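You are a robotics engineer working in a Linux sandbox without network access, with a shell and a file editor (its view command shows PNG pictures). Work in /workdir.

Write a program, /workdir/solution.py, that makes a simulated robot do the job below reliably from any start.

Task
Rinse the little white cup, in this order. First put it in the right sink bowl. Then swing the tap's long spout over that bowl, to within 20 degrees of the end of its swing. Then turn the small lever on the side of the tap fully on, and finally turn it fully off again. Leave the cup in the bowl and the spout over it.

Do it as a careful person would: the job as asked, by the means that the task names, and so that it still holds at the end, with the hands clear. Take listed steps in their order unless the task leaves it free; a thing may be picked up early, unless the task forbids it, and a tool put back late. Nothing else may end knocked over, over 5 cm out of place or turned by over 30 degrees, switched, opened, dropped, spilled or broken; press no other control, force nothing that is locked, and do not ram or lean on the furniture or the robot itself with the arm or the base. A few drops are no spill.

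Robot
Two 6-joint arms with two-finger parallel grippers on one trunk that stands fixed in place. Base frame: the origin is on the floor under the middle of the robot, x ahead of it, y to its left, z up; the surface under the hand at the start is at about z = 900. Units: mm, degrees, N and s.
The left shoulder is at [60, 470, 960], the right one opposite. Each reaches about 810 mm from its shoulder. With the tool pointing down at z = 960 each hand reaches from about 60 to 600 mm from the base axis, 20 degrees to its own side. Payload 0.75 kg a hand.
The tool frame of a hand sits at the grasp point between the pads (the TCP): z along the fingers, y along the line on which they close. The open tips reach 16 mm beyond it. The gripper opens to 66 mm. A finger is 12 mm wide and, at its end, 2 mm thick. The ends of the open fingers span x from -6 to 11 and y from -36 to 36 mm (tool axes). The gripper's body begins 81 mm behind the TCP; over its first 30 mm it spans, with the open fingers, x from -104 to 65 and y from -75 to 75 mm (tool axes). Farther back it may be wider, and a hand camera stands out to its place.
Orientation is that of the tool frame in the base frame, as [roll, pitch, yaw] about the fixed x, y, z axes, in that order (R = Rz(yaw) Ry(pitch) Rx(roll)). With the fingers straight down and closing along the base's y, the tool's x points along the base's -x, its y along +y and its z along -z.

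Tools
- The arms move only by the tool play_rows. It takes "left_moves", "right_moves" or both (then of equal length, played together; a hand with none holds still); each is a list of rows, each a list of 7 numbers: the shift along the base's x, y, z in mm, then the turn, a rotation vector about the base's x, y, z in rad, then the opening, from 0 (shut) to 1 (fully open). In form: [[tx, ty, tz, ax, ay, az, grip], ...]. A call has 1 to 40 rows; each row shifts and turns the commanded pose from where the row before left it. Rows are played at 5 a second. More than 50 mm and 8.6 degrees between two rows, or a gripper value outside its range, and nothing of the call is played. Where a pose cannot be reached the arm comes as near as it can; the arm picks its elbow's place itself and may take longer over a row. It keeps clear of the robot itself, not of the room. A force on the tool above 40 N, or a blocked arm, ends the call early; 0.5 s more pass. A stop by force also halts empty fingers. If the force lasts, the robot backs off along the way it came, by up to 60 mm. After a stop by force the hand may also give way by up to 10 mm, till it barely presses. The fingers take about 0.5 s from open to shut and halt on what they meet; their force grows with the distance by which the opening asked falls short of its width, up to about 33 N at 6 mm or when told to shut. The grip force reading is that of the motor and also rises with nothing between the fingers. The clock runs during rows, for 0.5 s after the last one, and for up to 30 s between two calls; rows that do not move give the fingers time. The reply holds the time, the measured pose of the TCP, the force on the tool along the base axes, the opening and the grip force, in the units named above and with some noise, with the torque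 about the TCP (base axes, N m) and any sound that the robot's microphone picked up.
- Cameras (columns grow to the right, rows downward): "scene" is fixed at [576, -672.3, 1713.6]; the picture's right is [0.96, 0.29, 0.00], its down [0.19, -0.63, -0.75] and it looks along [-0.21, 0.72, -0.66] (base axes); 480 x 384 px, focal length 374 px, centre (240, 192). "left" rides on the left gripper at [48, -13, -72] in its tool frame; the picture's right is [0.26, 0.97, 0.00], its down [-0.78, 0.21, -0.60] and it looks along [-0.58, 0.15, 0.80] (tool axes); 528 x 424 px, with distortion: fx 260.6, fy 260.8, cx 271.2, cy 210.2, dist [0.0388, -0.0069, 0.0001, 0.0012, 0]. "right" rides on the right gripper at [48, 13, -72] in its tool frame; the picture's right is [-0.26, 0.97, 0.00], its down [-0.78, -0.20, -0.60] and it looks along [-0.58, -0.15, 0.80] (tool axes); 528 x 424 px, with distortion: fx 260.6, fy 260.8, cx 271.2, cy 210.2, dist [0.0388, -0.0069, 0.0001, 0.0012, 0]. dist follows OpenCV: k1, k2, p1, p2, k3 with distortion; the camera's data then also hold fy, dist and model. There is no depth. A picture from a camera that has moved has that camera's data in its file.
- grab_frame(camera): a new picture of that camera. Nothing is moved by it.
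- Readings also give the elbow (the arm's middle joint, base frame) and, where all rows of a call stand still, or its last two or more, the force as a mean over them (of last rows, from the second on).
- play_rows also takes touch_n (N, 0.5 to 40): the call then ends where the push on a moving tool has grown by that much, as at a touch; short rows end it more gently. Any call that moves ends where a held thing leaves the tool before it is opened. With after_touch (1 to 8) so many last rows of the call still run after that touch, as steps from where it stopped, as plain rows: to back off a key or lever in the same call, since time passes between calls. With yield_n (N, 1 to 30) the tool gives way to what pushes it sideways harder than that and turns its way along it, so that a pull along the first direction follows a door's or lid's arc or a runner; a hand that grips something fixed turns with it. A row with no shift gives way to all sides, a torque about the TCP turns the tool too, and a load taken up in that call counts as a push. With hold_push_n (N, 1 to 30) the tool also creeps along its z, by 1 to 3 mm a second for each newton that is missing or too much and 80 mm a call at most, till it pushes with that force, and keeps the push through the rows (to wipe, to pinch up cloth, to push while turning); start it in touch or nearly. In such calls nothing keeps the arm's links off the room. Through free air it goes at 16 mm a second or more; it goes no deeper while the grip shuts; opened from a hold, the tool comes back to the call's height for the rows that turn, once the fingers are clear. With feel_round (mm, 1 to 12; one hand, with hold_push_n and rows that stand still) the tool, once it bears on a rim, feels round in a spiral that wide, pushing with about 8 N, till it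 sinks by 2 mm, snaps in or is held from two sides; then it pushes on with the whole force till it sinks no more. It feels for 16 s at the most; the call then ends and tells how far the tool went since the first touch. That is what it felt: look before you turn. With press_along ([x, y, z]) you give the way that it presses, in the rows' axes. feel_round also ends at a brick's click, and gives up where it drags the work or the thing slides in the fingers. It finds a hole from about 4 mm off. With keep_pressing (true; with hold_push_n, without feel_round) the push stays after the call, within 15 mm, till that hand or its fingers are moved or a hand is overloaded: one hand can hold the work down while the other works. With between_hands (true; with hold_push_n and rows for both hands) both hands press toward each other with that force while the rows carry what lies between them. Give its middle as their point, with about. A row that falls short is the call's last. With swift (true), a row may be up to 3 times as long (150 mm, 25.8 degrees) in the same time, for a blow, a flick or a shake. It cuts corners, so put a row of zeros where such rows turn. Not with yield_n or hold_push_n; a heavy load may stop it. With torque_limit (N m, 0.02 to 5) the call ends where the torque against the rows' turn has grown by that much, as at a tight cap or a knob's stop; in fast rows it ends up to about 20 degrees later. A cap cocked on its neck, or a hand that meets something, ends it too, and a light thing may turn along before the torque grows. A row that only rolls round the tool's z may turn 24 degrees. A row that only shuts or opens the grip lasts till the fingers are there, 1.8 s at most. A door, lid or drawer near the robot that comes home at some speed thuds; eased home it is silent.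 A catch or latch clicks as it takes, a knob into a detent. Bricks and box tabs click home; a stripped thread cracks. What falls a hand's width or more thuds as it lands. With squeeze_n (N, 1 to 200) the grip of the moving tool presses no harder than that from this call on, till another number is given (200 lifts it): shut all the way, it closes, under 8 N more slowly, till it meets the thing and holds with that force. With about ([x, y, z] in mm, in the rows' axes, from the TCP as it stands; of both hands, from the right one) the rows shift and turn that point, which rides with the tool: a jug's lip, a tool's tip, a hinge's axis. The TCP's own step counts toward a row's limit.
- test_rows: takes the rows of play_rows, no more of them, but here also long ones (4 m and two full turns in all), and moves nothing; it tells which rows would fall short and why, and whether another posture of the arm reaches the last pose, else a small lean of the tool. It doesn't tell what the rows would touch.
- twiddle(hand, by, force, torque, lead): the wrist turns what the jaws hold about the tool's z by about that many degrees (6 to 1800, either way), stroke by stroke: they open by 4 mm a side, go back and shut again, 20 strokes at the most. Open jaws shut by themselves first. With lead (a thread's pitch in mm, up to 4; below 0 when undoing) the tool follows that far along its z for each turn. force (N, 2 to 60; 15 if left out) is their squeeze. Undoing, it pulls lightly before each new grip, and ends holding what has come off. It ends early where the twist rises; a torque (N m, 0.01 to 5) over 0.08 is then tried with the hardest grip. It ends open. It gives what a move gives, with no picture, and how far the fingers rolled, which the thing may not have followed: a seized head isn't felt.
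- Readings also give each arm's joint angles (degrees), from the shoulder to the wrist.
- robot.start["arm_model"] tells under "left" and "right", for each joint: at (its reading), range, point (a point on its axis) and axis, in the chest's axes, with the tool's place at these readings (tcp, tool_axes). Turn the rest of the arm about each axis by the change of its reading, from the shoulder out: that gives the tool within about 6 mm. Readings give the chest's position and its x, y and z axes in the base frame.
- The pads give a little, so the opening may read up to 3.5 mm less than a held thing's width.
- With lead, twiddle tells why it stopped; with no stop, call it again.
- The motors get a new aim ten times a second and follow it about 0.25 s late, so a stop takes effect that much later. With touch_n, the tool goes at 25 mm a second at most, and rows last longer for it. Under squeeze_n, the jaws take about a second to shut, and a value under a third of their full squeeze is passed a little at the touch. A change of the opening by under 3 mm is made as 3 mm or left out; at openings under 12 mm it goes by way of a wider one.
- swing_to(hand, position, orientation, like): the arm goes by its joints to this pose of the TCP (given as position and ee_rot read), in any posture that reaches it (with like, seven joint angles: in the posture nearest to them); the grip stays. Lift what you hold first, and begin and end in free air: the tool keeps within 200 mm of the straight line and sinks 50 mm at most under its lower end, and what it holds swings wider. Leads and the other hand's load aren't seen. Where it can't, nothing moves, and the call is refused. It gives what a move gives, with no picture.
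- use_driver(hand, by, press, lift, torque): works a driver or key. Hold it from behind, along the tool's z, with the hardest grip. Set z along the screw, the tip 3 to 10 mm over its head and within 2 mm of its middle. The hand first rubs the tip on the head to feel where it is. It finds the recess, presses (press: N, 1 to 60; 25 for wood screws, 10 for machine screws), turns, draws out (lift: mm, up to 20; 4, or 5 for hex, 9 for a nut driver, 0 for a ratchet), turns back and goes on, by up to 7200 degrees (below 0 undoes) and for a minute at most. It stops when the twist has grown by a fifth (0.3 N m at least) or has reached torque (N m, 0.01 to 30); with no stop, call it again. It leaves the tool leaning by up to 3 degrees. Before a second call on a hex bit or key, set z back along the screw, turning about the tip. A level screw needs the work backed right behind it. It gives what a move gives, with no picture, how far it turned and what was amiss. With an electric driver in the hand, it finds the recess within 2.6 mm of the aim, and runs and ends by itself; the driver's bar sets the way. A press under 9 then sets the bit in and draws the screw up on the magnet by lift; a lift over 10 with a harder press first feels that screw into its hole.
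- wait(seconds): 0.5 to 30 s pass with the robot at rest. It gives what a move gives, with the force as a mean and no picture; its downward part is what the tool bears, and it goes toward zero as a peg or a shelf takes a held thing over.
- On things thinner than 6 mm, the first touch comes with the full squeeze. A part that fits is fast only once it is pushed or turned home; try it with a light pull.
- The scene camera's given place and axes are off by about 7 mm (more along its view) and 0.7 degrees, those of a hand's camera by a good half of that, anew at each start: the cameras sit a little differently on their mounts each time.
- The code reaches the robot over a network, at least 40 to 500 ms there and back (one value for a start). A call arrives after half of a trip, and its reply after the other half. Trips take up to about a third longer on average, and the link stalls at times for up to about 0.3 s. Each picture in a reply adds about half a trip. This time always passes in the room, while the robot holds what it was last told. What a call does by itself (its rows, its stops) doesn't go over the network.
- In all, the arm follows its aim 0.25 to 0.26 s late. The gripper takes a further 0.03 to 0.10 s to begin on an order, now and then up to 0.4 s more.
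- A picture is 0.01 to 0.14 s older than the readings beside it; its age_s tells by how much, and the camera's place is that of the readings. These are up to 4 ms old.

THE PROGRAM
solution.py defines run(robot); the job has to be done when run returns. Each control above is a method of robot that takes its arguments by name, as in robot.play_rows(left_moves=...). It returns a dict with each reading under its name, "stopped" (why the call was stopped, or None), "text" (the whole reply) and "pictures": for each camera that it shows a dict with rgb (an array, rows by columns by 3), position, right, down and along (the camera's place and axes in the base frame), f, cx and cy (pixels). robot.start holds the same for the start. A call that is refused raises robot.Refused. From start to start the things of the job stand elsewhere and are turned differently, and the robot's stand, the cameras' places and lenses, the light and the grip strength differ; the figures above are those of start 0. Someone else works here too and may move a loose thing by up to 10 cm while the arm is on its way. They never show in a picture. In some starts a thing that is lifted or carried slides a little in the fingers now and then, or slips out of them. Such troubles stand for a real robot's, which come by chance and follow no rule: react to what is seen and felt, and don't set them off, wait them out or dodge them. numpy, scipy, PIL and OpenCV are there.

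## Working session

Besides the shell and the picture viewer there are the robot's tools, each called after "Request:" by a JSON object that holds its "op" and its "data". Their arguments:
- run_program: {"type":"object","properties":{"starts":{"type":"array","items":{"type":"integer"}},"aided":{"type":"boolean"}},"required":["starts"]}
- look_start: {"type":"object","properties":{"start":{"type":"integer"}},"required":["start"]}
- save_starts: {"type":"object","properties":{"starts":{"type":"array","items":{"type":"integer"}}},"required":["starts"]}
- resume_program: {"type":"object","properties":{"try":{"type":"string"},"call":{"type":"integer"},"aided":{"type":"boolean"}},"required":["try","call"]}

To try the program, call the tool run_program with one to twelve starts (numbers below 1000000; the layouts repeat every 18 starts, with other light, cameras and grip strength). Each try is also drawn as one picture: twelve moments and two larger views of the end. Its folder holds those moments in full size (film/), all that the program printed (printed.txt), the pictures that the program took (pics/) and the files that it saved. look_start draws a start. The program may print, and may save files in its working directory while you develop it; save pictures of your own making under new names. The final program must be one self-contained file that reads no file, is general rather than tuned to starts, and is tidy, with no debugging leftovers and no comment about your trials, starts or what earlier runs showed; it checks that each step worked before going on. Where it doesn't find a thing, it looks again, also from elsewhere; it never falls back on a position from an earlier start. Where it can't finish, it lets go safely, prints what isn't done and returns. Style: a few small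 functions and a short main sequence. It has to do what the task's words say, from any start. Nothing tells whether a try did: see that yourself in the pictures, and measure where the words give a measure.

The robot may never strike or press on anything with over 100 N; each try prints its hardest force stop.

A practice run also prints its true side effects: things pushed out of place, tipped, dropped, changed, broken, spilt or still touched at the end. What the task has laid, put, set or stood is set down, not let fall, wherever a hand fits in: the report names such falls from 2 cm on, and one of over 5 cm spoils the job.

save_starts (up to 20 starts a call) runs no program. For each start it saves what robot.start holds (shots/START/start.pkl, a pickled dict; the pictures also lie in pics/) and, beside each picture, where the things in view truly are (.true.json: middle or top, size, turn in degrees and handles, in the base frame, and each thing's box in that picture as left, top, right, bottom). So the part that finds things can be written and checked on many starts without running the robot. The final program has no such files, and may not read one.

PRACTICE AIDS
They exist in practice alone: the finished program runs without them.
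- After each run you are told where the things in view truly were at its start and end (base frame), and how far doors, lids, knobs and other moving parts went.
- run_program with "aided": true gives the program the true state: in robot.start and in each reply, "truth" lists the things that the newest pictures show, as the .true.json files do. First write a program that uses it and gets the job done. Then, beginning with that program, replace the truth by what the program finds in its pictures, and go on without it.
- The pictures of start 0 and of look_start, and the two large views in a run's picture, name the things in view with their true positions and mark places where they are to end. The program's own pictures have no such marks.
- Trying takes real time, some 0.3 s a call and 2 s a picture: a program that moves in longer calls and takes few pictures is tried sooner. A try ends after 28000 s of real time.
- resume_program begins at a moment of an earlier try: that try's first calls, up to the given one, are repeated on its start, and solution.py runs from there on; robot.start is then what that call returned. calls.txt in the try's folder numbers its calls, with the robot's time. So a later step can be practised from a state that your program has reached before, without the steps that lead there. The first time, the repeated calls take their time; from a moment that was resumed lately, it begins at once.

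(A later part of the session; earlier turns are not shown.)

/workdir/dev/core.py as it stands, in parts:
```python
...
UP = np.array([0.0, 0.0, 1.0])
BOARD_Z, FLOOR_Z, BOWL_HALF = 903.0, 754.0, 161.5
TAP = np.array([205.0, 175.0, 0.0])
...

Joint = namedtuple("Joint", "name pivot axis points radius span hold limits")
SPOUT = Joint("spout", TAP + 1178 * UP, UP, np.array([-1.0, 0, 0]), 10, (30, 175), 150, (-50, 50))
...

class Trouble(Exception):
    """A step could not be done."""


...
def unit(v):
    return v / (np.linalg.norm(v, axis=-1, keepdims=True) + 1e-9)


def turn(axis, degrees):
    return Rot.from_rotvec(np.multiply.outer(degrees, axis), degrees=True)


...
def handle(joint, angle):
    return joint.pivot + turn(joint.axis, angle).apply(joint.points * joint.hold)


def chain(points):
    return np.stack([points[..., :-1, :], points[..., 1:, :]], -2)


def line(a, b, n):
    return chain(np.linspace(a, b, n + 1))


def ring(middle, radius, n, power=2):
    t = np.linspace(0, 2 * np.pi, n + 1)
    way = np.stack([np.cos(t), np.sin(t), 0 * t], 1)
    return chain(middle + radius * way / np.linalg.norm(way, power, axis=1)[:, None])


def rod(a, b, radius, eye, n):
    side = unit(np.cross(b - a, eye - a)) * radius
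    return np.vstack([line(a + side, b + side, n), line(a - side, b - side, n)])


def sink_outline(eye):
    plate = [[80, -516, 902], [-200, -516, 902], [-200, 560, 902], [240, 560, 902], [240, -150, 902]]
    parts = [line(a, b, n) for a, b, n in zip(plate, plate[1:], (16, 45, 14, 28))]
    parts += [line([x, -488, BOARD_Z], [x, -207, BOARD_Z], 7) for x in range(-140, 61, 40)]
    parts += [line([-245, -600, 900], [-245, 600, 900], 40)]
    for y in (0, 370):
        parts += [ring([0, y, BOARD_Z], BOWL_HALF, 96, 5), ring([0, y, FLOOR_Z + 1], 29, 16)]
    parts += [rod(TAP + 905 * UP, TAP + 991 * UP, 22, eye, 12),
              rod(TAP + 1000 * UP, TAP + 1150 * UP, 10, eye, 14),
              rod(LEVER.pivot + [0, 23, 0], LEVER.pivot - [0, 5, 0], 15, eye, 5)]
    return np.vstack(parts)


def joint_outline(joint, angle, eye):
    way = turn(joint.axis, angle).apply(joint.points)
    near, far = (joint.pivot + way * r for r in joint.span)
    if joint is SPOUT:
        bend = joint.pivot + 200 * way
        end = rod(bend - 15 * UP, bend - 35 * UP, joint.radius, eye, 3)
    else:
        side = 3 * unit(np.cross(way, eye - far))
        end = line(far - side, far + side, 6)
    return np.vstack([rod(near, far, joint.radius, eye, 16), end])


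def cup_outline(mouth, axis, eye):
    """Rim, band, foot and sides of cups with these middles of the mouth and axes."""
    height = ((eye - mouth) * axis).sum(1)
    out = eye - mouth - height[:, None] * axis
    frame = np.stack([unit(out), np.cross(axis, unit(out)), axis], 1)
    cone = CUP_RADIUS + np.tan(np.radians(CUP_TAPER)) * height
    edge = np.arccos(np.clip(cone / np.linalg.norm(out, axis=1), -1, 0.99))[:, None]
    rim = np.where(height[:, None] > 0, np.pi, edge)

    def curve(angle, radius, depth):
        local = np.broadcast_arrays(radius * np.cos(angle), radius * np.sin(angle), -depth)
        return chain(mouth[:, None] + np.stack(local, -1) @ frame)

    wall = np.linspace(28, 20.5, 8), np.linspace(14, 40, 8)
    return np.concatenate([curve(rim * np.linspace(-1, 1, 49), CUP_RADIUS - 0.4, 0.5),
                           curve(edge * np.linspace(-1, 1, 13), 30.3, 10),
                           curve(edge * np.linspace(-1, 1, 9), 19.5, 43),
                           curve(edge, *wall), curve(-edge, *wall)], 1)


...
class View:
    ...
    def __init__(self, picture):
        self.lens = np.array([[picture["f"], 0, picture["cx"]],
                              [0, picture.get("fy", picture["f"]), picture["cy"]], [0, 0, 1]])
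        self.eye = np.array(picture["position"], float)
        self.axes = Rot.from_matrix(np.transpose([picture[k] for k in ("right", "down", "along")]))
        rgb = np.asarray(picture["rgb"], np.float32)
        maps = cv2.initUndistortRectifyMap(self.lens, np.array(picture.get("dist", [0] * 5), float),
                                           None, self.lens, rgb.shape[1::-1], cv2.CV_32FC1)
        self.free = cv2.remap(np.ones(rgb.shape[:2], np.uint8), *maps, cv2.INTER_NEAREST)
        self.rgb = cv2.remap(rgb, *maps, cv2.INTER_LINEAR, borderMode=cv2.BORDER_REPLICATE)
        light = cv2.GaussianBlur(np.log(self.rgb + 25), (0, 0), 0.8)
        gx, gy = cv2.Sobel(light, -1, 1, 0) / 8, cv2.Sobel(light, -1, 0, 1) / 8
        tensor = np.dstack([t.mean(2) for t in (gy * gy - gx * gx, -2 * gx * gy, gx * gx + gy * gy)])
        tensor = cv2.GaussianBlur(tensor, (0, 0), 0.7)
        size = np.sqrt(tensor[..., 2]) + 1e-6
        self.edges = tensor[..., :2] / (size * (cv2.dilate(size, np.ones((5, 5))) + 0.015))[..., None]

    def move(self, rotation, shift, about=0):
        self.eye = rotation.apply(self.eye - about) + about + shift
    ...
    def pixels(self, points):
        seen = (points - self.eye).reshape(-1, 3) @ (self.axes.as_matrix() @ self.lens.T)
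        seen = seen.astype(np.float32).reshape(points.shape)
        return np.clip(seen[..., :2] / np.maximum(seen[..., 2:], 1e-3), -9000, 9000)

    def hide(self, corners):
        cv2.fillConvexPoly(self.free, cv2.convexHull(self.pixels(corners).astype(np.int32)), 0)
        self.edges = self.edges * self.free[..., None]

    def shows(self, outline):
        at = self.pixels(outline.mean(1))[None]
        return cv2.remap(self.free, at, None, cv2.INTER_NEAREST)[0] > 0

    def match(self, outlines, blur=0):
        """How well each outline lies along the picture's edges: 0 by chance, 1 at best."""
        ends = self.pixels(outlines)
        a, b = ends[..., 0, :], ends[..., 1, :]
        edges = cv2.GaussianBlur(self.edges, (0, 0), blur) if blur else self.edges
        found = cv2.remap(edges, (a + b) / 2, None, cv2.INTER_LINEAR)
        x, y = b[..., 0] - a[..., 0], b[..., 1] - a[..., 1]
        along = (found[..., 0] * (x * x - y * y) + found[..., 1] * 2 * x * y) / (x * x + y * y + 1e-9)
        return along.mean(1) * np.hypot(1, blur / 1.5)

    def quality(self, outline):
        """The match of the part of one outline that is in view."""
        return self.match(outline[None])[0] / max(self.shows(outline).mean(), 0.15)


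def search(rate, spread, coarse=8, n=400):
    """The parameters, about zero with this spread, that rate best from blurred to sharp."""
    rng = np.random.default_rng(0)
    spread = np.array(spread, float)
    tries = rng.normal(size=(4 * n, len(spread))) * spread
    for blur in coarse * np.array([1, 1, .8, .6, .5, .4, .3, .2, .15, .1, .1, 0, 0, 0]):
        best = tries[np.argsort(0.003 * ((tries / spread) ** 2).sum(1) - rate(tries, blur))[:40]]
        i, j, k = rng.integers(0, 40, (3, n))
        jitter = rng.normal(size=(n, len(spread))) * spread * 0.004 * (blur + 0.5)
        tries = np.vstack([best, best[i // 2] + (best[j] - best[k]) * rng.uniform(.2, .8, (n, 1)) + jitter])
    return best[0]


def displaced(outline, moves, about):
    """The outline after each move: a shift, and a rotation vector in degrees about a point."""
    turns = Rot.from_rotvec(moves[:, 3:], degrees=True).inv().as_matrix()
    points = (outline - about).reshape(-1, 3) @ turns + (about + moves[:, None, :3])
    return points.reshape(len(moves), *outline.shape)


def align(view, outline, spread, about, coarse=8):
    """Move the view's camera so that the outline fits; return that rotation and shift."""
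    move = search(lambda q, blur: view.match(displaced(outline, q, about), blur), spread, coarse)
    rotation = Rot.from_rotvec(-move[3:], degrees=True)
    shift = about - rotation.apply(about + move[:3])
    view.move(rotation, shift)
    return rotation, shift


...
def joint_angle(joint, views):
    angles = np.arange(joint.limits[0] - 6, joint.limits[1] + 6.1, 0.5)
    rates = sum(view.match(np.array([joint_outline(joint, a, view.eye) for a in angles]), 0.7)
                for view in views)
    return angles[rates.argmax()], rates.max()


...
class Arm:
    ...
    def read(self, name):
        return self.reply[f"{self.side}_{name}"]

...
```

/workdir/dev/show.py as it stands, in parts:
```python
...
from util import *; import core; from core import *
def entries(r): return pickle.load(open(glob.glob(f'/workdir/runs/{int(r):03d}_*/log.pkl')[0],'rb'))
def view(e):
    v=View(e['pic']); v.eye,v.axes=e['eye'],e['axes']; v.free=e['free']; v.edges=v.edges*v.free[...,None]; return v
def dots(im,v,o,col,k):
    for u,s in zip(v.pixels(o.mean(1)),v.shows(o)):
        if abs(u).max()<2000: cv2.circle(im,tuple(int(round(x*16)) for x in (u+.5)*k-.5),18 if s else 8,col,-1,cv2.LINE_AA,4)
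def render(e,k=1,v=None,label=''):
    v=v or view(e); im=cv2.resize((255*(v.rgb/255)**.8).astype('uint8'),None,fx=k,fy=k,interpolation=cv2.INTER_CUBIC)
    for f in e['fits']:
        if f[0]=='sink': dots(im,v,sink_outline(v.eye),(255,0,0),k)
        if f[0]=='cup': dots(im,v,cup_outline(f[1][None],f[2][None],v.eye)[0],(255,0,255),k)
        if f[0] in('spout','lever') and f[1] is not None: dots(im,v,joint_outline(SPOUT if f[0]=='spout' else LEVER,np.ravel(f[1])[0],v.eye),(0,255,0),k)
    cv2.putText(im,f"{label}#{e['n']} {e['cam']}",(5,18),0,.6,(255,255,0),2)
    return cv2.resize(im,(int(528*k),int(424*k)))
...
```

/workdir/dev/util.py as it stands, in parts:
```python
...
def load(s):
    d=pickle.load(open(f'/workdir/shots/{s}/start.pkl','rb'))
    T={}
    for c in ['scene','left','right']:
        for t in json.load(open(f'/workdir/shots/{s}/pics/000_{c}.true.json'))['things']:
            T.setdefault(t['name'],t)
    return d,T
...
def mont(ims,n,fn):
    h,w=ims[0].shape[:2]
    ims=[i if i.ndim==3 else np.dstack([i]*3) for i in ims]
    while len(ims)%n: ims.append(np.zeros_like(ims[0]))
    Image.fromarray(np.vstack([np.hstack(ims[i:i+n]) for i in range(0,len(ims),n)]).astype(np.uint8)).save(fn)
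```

View /workdir/dev/a.png

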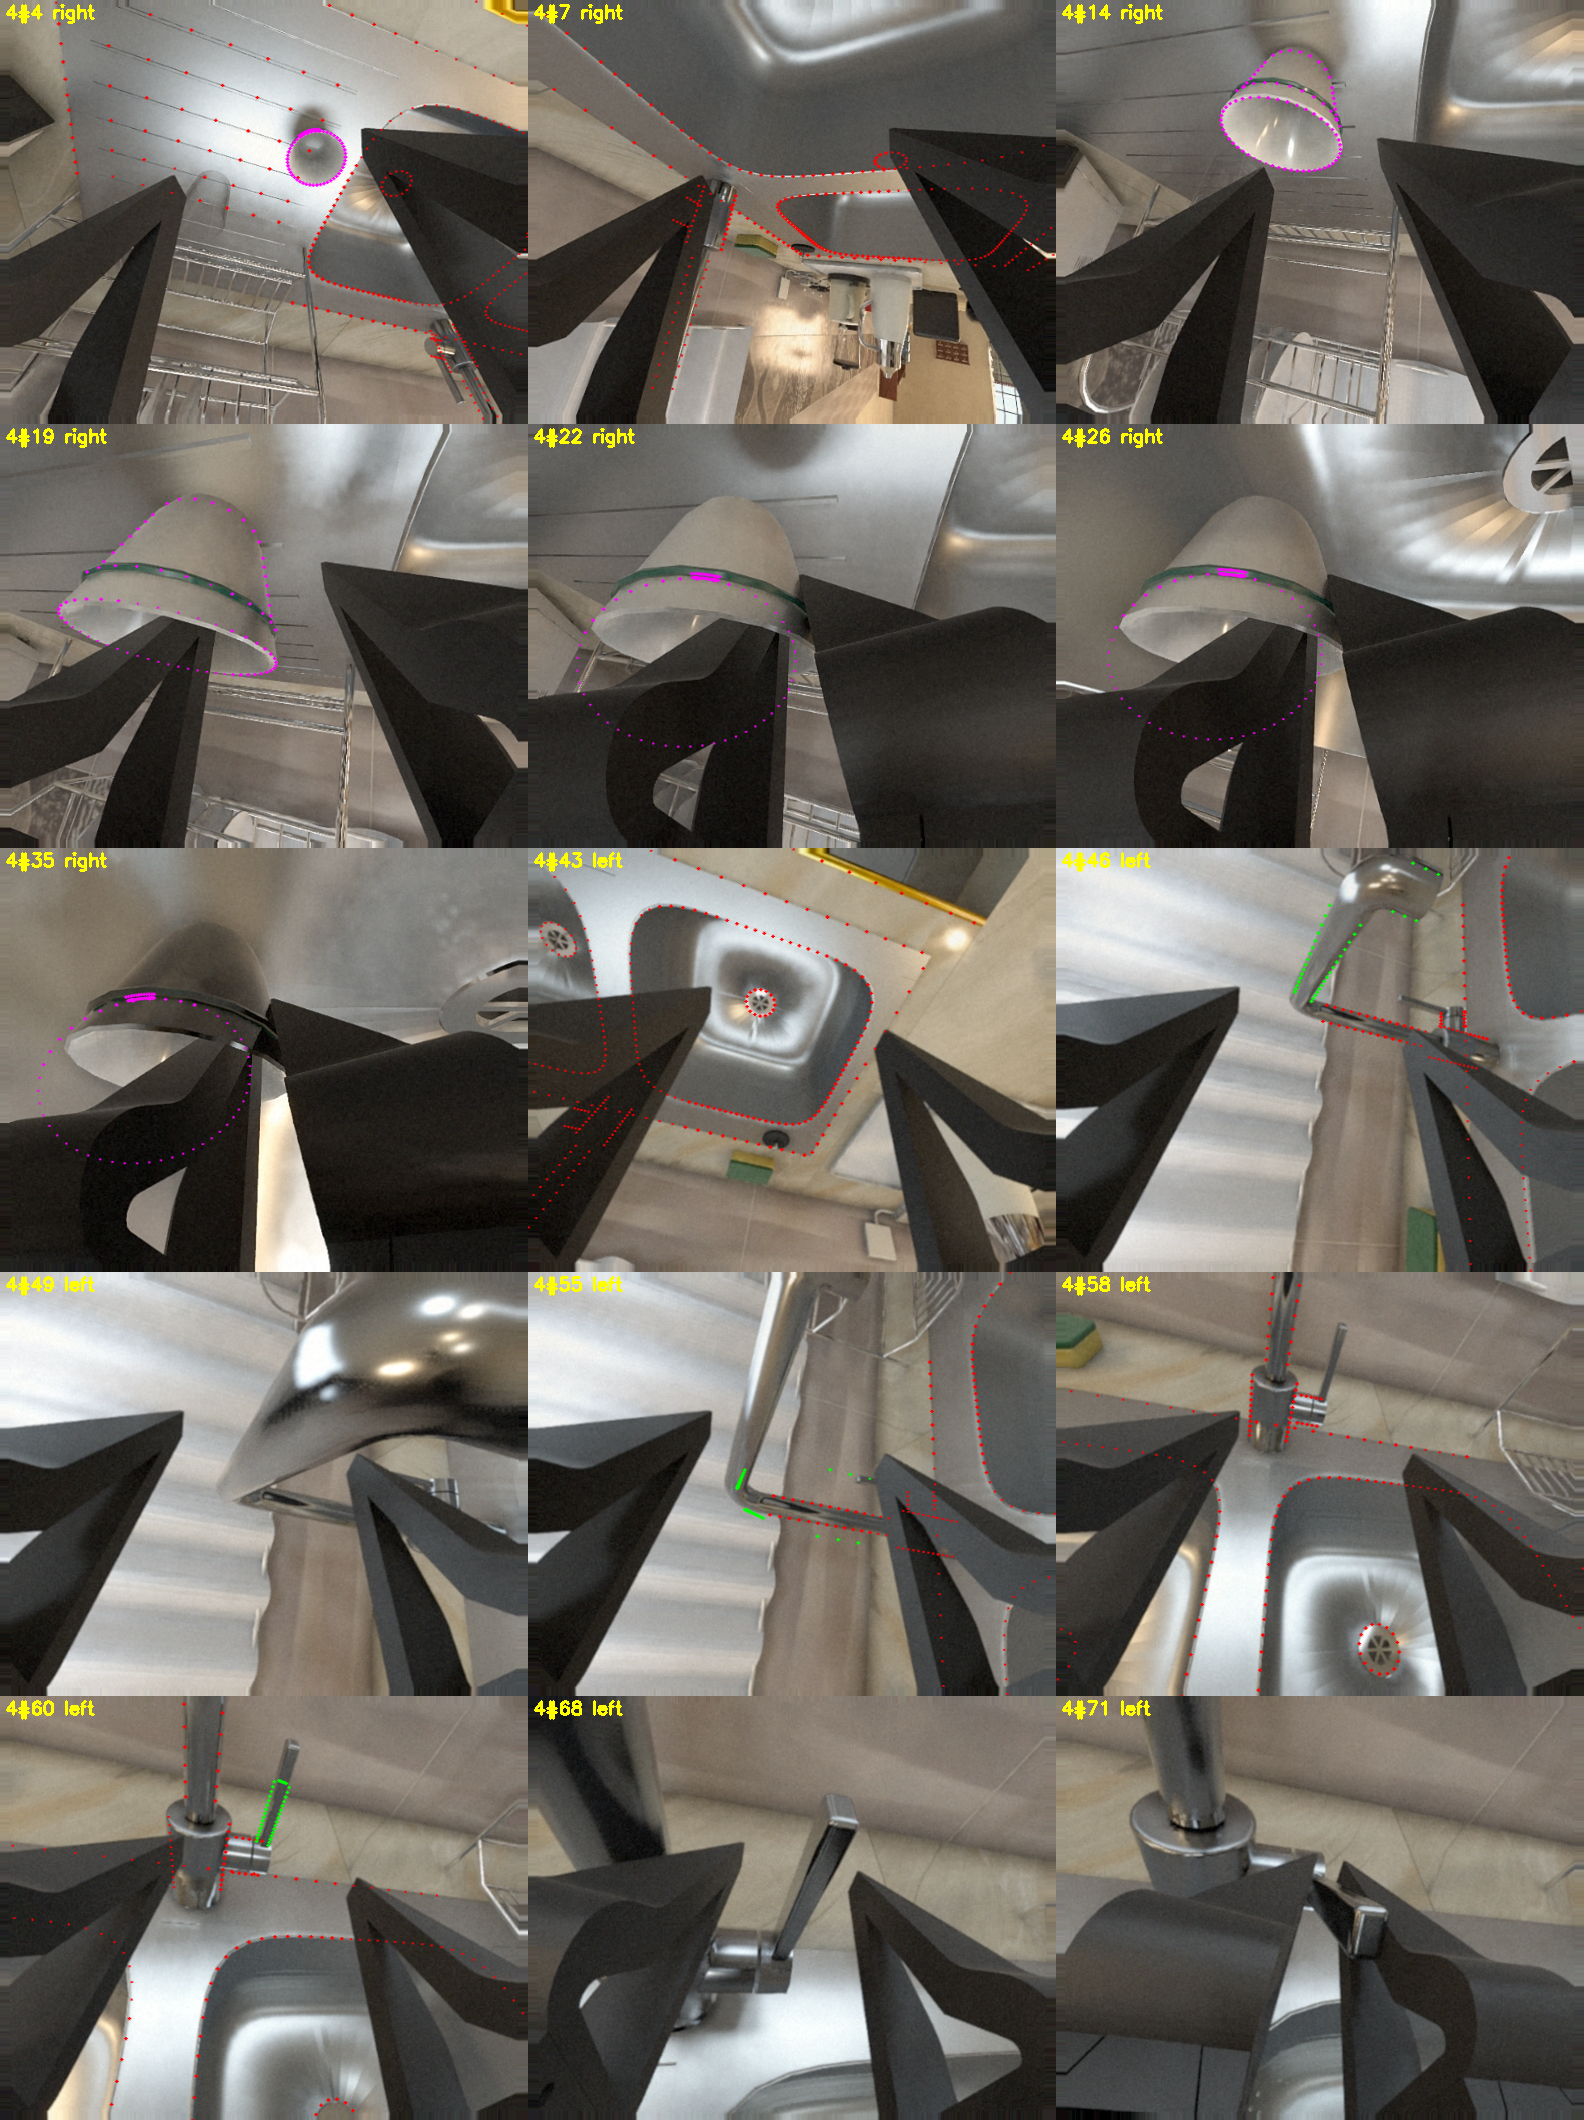

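```bash
cd /workdir/dev; cp core.py core0.py; python - <<'E'
import pickle,sys
sys.path.insert(0,'.')
import vis0
V,D=pickle.load(open('V3.pkl','rb')); print({k:round(float(v),1) for k,v in D.items()}); print([n for n,v in V])
s=open('core.py').read()
a=s.index('def sink_outline'); b=s.index('def cup_outline')
s=s[:a]+'''def sink_outline(eye):
    plate = [[80, -516, 902], [-200, -516, 902], [-200, 560, 902], [240, 560, 902], [240, -150, 902]]
    parts = [line(a, b, n) for a, b, n in zip(plate, plate[1:], (20, 60, 20, 50))]
    parts += [line([x, -488, BOARD_Z], [x, -207, BOARD_Z], 8) for x in range(-140, 61, 40)]
    parts += [line([-245, -600, 900], [-245, 600, 900], 50)]
    for y in (0, 370):
        parts += [ring([0, y, BOARD_Z], BOWL_HALF, 110, 5), ring([0, y, FLOOR_Z + 1], 29.7, 16)]
    parts += [rod(TAP + 905 * UP, TAP + 986 * UP, 22.3, eye, 14), ring(TAP + 987.5 * UP, 22.3, 20),
              rod(TAP + 1000 * UP, TAP + 1150 * UP, 10, eye, 20),
              rod(LEVER.pivot + [0, 25, 0], LEVER.pivot - [0, 7, 0], 15, eye, 6)]
    return np.vstack(parts)


def spout_outline(way, eye):
    near, far, bend, nozzle = TAP + [[30, 1181], [175, 1174.5], [200, 1160], [200, 1146]] @ np.array([way, UP])
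    return np.vstack([rod(near, far, 10, eye, 24), rod(bend, nozzle, 10, eye, 3)])


def lever_outline(way, eye):
    foot, tip = LEVER.pivot + 18 * way, LEVER.pivot + 89 * way
    side = unit(np.cross(way, eye - tip))
    half = 3 * abs(side[1]) + 5.4 * np.hypot(side[0], side[2])
    return np.vstack([rod(foot, tip, half, eye, 16), line(tip - half * side, tip + half * side, 3)])


Joint = namedtuple("Joint", "name outline pivot axis handle limits")
SPOUT = Joint("spout", spout_outline, TAP + 1176 * UP, UP, np.array([-150.0, 0, 0]), (-50, 50))
LEVER = Joint("lever", lever_outline, TAP + [0, -50, 958], np.array([0, -1.0, 0]), 72 * UP, (0, 50))


'''+s[b:]
a=s.index('Joint = namedtuple'); b=s.index('class Trouble')
s=s[:a]+'\n'+s[b:]
s=s.replace("joint.points * joint.hold","joint.handle")
s=s.replace('''        self.edges = tensor[..., :2] / (size * (cv2.dilate(size, np.ones((5, 5))) + 0.015))[..., None]
''','''        edges = tensor[..., :2] / (size * (cv2.dilate(size, np.ones((5, 5))) + 0.015))[..., None]
        self.edges = np.dstack([edges, free]) * free[..., None]
''').replace("self.free = cv2.remap(np.ones(rgb.shape[:2], np.uint8)","free = cv2.remap(np.ones(rgb.shape[:2], np.float32)")
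a=s.index('    def hide'); b=s.index('def displaced')
s=s[:a]+'''    def hide(self, corners):
        cv2.fillConvexPoly(self.edges, cv2.convexHull(self.pixels(corners).astype(np.int32)), (0, 0, 0))

    def lengths(self, outlines, blur=0):
        """How many pixels of each outline lie along edges, and how many are in view."""
        ends = self.pixels(outlines)
        a, b = ends[..., 0, :], ends[..., 1, :]
        edges = cv2.GaussianBlur(self.edges, (0, 0), blur) if blur else self.edges
        found = cv2.remap(edges, (a + b) / 2, None, cv2.INTER_LINEAR)
        x, y = b[..., 0] - a[..., 0], b[..., 1] - a[..., 1]
        square = x * x + y * y + 1e-9
        along = (found[..., 0] * (x * x - y * y) + found[..., 1] * 2 * x * y) / square
        weight = np.minimum(np.sqrt(square), 10)
        return (along * weight).sum(1) * np.hypot(1, blur / 1.5), (found[..., 2] * weight).sum(1)

    def evidence(self, outlines, blur=0):
        matched, seen = self.lengths(outlines, blur)
        return matched - 0.15 * seen

    def quality(self, outline):
        """The share of an outline that lies along edges: 0 by chance, about 0.6 where it fits."""
        matched, seen = self.lengths(outline[None])
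        return matched[0] / (seen[0] + 20)


def search(rate, spread, coarse=8, n=200, seed=0):
    """The parameters, about zero with this spread, that rate best from blurred to sharp."""
    rng = np.random.default_rng(SEED)
    tries = rng.normal(size=(10 * n, len(spread)))
    for blur in [*np.geomspace(coarse, 0.6, GEN), 0, 0, 0, 0]:
        best = tries[np.argsort(PRIOR * (tries ** 2).sum(1) - rate(tries * spread, blur))[:40]]
        i, j, k = rng.integers(0, 40, (3, n))
        steps = (best[j] - best[k]) * rng.uniform(0.3, FMAX, (n, 1))
        tries = np.vstack([best, best[i // 2] + steps + rng.normal(size=steps.shape) * 0.004 * (blur + 0.5)])
    return best[0] * spread

SEED,GEN,PRIOR,FMAX=0,26,3,1.2

'''+s[b:]
s=s.replace("view.match(","view.evidence(").replace("joint_outline(joint, a, view.eye) for a in angles","joint.outline(way, view.eye) for way in turn(joint.axis, angles).apply(unit(joint.handle))")
open('core.py','w').write(s)
s=open('show.py').read()
s=s.replace("v.free=e['free']; v.edges=v.edges*v.free[...,None]","v.edges=v.edges*e['free'][...,None]").replace("v.shows(o)","cv2.remap(v.edges[...,2].copy(),v.pixels(o.mean(1))[None],None,cv2.INTER_NEAREST)[0]>0").replace("joint_outline(SPOUT if f[0]=='spout' else LEVER,np.ravel(f[1])[0],v.eye)","jo(SPOUT if f[0]=='spout' else LEVER,np.ravel(f[1])[0],v.eye)").replace("def entries","def jo(j,a,eye): return j.outline(turn(j.axis,a).apply(unit(j.handle)),eye)\ndef entries")
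open('show.py','w').write(s)
E
cat > t12.py <<'E'
import vis0,time,sys
from show import *
np.set_printoptions(suppress=True,precision=1,linewidth=200)
V,_=pickle.load(open('V3.pkl','rb')); V=dict(V)
E=[e for e in entries(4) if e['n'] in(4,7,43,46,55,58,60,94)]
for core.GEN,core.PRIOR,core.FMAX in((12,3,.8),(26,3,.8),(26,3,1.2),(26,3,1.6),(45,3,1.4)):
    out=[];t=time.time()
    for e in E:
        ref=V[f"x{e['n']}"]; errs=[];qs=[]
        for core.SEED in range(6):
            rng=np.random.default_rng(core.SEED+9)
            v=view(e); v.eye=ref.pos+rng.normal(size=3)*9; v.axes=Rot.from_rotvec(rng.normal(size=3)*3,degrees=True)*Rot.from_matrix(ref.axes)
            o=sink_outline(v.eye); ahead=unit(o[:,0]-v.eye)@v.axes.apply(UP)>.55
            align(v,o[ahead],(9,9,9,3,3,3),v.eye)
            errs.append(np.linalg.norm(v.eye+v.axes.apply([0,0,90])-ref.pos-ref.axes@[0,0,90])); qs.append(v.quality(sink_outline(v.eye)))
        out.append(f"{np.median(errs):.1f}/{max(errs):.1f} q{min(qs):.2f}-{max(qs):.2f}")
    print(core.GEN,core.PRIOR,core.FMAX,'|'.join(out),'%.2f'%((time.time()-t)/48))
E
python t12.py
```

```text
{'a': 161.6, 'ly': 370.0, 'front': -199.6, 'back': 240.3, 'y0': -516.4, 'y1': 560.2, 'gold': -245.1, 'body': 22.3, 'btop': 987.4, 'col': 10.2, 'hub': 15.1, 'hubend': 117.0, 'lx': 5.4, 'lyy': 3.0, 'll': 89.0, 'z0': 1181.0, 'z1': 1174.5, 'L': 199.6, 'drain': 29.7, 'dz': 755.1}
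['0scene', '0left', '1scene', '1left', '2scene', '2left', '3scene', '3left', '4scene', '4left', '5scene', '5left', '6scene', '6left', '7scene', '7left', '8scene', '8left', '9scene', '9left', '10scene', '10left', '11scene', '11left', '12scene', '12left', '13scene', '13left', '14scene', '14left', '15scene', '15left', '16scene', '16left', '17scene', '17left', '18scene', '18left', '19scene', '19left', 'rright', 'rright', 'rleft', 'rleft', 'x4', 'x7', 'x43', 'x46', 'x55', 'x56', 'x58', 'x60', 'x77', 'x94']
12 3 0.8 5.5/22.5 q0.29-0.62|4.9/13.9 q0.46-0.70|1.1/3.9 q0.64-0.69|7.9/15.0 q0.68-0.71|6.4/19.5 q0.66-0.70|1.1/15.6 q0.50-0.62|1.9/3.6 q0.49-0.54|8.7/9.3 q0.44-0.48 0.21
26 3 0.8 2.9/11.6 q0.30-0.62|7.6/10.1 q0.65-0.70|1.2/2.9 q0.69-0.69|7.5/14.8 q0.67-0.71|7.0/16.4 q0.64-0.71|2.0/8.6 q0.59-0.62|4.7/6.3 q0.48-0.54|6.9/8.9 q0.44-0.48 0.34
26 3 1.2 5.1/8.5 q0.61-0.62|4.1/6.3 q0.70-0.70|0.8/3.1 q0.69-0.69|7.7/14.9 q0.67-0.71|5.5/16.1 q0.65-0.70|1.1/1.7 q0.62-0.62|1.9/2.9 q0.52-0.54|5.8/9.0 q0.44-0.48 0.28
26 3 1.6 5.5/36.4 q0.39-0.62|4.0/6.2 q0.70-0.70|0.8/3.3 q0.69-0.69|7.8/14.8 q0.67-0.71|5.5/16.3 q0.67-0.71|1.0/1.5 q0.62-0.62|1.7/3.1 q0.52-0.54|7.0/8.9 q0.44-0.48 0.28
45 3 1.4 5.0/18.8 q0.35-0.62|3.9/6.6 q0.70-0.70|0.7/3.2 q0.69-0.69|7.6/14.4 q0.67-0.71|22.0/49.3 q0.27-0.71|1.3/1.8 q0.62-0.62|1.6/3.0 q0.52-0.54|4.4/9.0 q0.44-0.48 0.44
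```

```bash
cd /workdir/dev; cat > t13.py <<'E'
from show import *
np.set_printoptions(suppress=True,precision=2,linewidth=200)
E={e['n']:e for e in entries(4)}
def outline(mouth,axis,eye,P):
    # P: n x k shape params
    height=((eye-mouth)*axis).sum(1)[:,None]; out=eye-mouth-height*axis
    frame=np.stack([unit(out),np.cross(axis,unit(out)),axis],1); dist=np.linalg.norm(out,axis=1)[:,None]
    edge=np.arccos(np.clip((32+np.tan(np.radians(16))*height)/dist,-1,1)); rim=np.where(height>0,np.pi,edge)
    def curve(angle,radius,depth):
        local=np.broadcast_arrays(radius*np.cos(angle),radius*np.sin(angle),-depth)
        return chain(mouth[:,None]+np.stack(local,-1)@frame)
    c=lambda i:P[:,i:i+1]
    depth=np.array([0,7,14,20,26,32,37,41,44,47]); 
    r=31.8-c(4)*depth/40-c(5)*(depth/40)**2-c(6)*(depth/47)**10
    slope=-np.gradient(r,depth,axis=1)
    side=np.arccos(np.clip((r+slope*(height+depth))/dist,-1,1))
    t=np.linspace(-1,1,25)
    return np.concatenate([curve(rim*np.linspace(-1,1,61),31.8,0*c(0)),curve(edge*t,c(0),c(1)),curve(edge*t,c(2),c(3)),curve(side,r,depth),curve(-side,r,depth),curve(side[:,-1:]*np.linspace(-1,1,9),r[:,-1:],47+0*c(0))],1)
P0=np.array([30.8,8.3,30,11.5,10,1.5,3])
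pose={14:([-70.8,-226.7,951.5],UP),19:([-72.7,-227.8,952.2],UP),22:([-74,-233,982],UP)}
pl,R=E[22]['pose']; h=R.inv().apply([np.array(pose[22][0])-pl,UP])
for n in(26,28,35): pl,R=E[n]['pose']; pose[n]=(pl+R.apply(h[0]),R.apply(h[1]))
Vs={n:view(E[n]) for n in pose}
core.PRIOR=1
for it in range(4):
    for n,(m,a) in pose.items():
        v=Vs[n]; ps=lambda q:(m+q[:,:3],Rot.from_rotvec(q[:,3:],degrees=True).apply(a))
        q=search(lambda q,b:v.evidence(outline(*ps(q),v.eye,P0+0*q[:,:1]),b),np.array([4,4,4,6,6,6])/(1+it),8/(1+it))
        pose[n]=tuple(x[0] for x in ps(q[None]))
    P0=P0+search(lambda q,b:sum(Vs[n].evidence(outline(m+0*q[:,:3],a+0*q[:,:3],Vs[n].eye,P0+q),b) for n,(m,a) in pose.items()),np.array([1,1,1,1,2,2,2.]),2)
    print(P0)
ims=[]
for n,(m,a) in pose.items():
    v=Vs[n]; o=outline(m[None],a[None],v.eye,P0[None])[0]; pl,R=E[n]['pose']
    print(n,m,a,v.quality(o),R.inv().apply(m-pl),R.inv().apply(a),E[n]['truth'].get('kahawa cup'))
    im=cv2.resize((255*(v.rgb/255)**.7).astype('uint8'),None,fx=2,fy=2,interpolation=cv2.INTER_CUBIC); dots(im,v,o,(255,0,255),2); ims.append(im[60:540,70:630])
mont(ims,3,'a.png')
E
python t13.py
```

```text
[29.51  9.16 30.13 11.32  9.9   2.    2.03]
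[29.34  9.19 30.12 11.32  9.77  2.29  1.63]
[29.22  9.24 30.01 11.39  9.99  2.06  1.61]
[29.16  9.26 29.9  11.44 10.2   1.85  1.66]
14 [ -72.77 -225.62  952.06] [ 0.03 -0.03  1.  ] 0.6556861028552488 [ -0.42 -24.59  64.68] [-0.5  -0.32 -0.81] cup[ -71. -230.  927.]t0
19 [ -72.07 -228.42  951.64] [-0. -0.  1.] 0.559745187154324 [ -0.08 -30.98  -2.43] [-0.48 -0.29 -0.83] cup[ -71. -230.  927.]t0
22 [ -71.21 -228.96  979.13] [0.08 0.1  0.99] 0.584262654410892 [ -1.51 -27.44  -1.33] [-0.54 -0.22 -0.81] cup[ -74. -232.  958.]t9
26 [ -43.22 -127.04  883.11] [0.12 0.1  0.99] 0.6531840611331355 [ -1.24 -27.38  -1.68] [-0.53 -0.22 -0.82] cup[ -39. -119.  861.]t9
28 [ -39.56 -127.06  834.17] [0.12 0.06 0.99] 0.5589828366312183 [ -1.9  -28.2    2.22] [-0.55 -0.23 -0.8 ] cup[ -37. -117.  814.]t6
35 [ -43.34 -121.19  804.39] [0.06 0.09 0.99] 0.5045154294450868 [ -1.09 -26.67  -3.6 ] [-0.51 -0.2  -0.84] cup[ -36. -114.  781.]t5
```

View /workdir/dev/a.png

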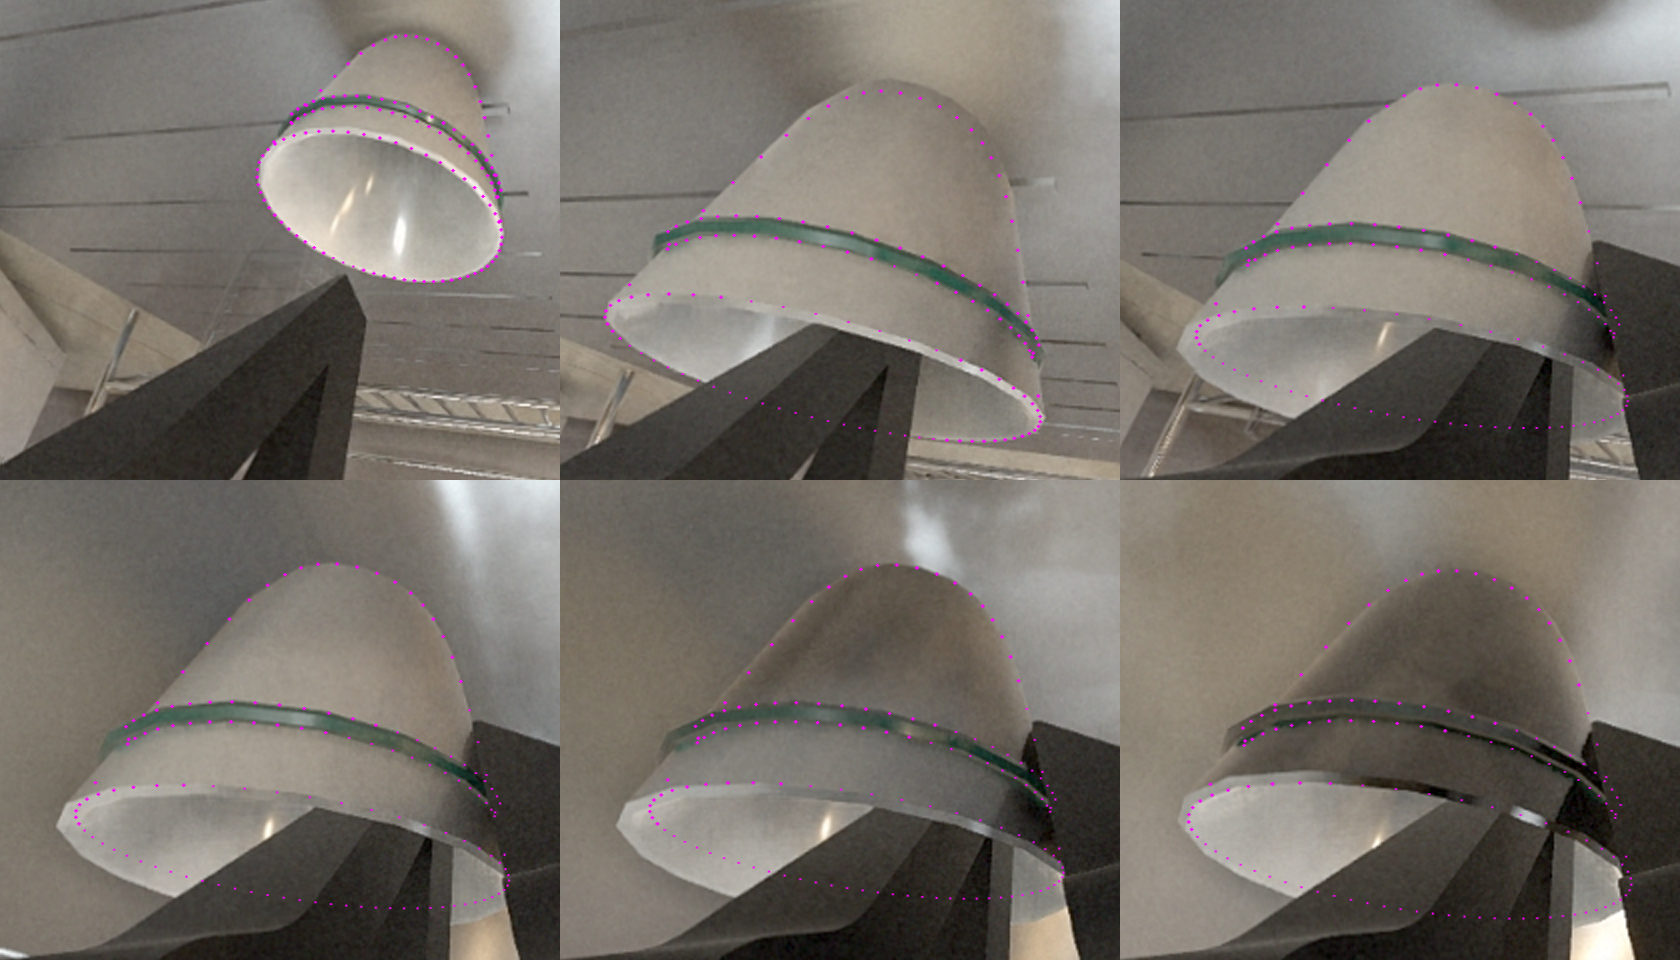

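```bash
cd /workdir/dev; sed -i 's/return np.concatenate(\[curve(rim\*np.linspace(-1,1,61),31.8,0\*c(0)),/return np.concatenate([curve(rim*np.linspace(-1,1,49),31.8,0*c(0)),curve(rim*np.linspace(-1,1,49),c(7),0*c(0)),curve(side,r,depth),curve(-side,r,depth),/; s/P0=np.array(\[30.8,8.3,30,11.5,10,1.5,3\])/P0=np.array([30,8.5,29.5,11.,11.5,1.5,2,29.8])/; s/np.array(\[1,1,1,1,2,2,2.\])/np.array([1,1,1,1,2,2,2.,.5])/; s/range(4)/range(7)/; s/depth=np.array(\[0,7,14,20,26,32,37,41,44,47\])/depth=np.linspace(0,47,17)/; s/ims.append(im\[60:540,70:630\])/ims.append(cv2.resize(im[60:540,70:630],None,fx=.7,fy=.7,interpolation=cv2.INTER_AREA))/' t13.py; python t13.py
```

```text
[29.23  8.82 29.38 11.12 12.26  0.65  2.15 31.8 ]
[28.47  9.29 29.17 11.23 12.76  0.07  2.13 31.87]
[28.32  9.33 29.1  11.26 12.93 -0.16  2.15 31.83]
[28.3   9.35 29.03 11.28 13.01 -0.24  2.06 31.8 ]
[29.12 11.2  29.09 11.21 13.01 -0.24  2.04 31.8 ]
[29.11 11.2  29.1  11.21 13.09 -0.33  2.04 31.8 ]
[29.14 11.18 29.13 11.17 13.12 -0.38  2.04 31.8 ]
14 [ -73.69 -225.    952.05] [ 0.02 -0.01  1.  ] 0.6544030421394176 [  0.29 -23.99  64.08] [-0.49 -0.3  -0.82] cup[ -71. -230.  927.]t0
19 [ -73.23 -227.31  951.07] [ 0.03 -0.03  1.  ] 0.5855874337235104 [  1.05 -29.75  -2.82] [-0.51 -0.31 -0.81] cup[ -71. -230.  927.]t0
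22 [ -74.89 -225.87  981.66] [0.06 0.13 0.99] 0.6374687378660178 [  0.06 -25.3   -6.06] [-0.52 -0.19 -0.83] cup[ -74. -232.  958.]t9
26 [ -46.56 -124.12  885.72] [0.1  0.12 0.99] 0.6965276504410295 [  0.27 -25.47  -6.21] [-0.52 -0.2  -0.83] cup[ -39. -119.  861.]t9
28 [ -45.   -123.26  838.87] [0.08 0.09 0.99] 0.5951975480494726 [  0.39 -25.96  -5.25] [-0.52 -0.2  -0.83] cup[ -37. -117.  814.]t6
35 [ -44.47 -121.26  805.05] [0.02 0.11 0.99] 0.5050611096667975 [ -0.38 -26.92  -4.67] [-0.47 -0.18 -0.86] cup[ -36. -114.  781.]t5
```

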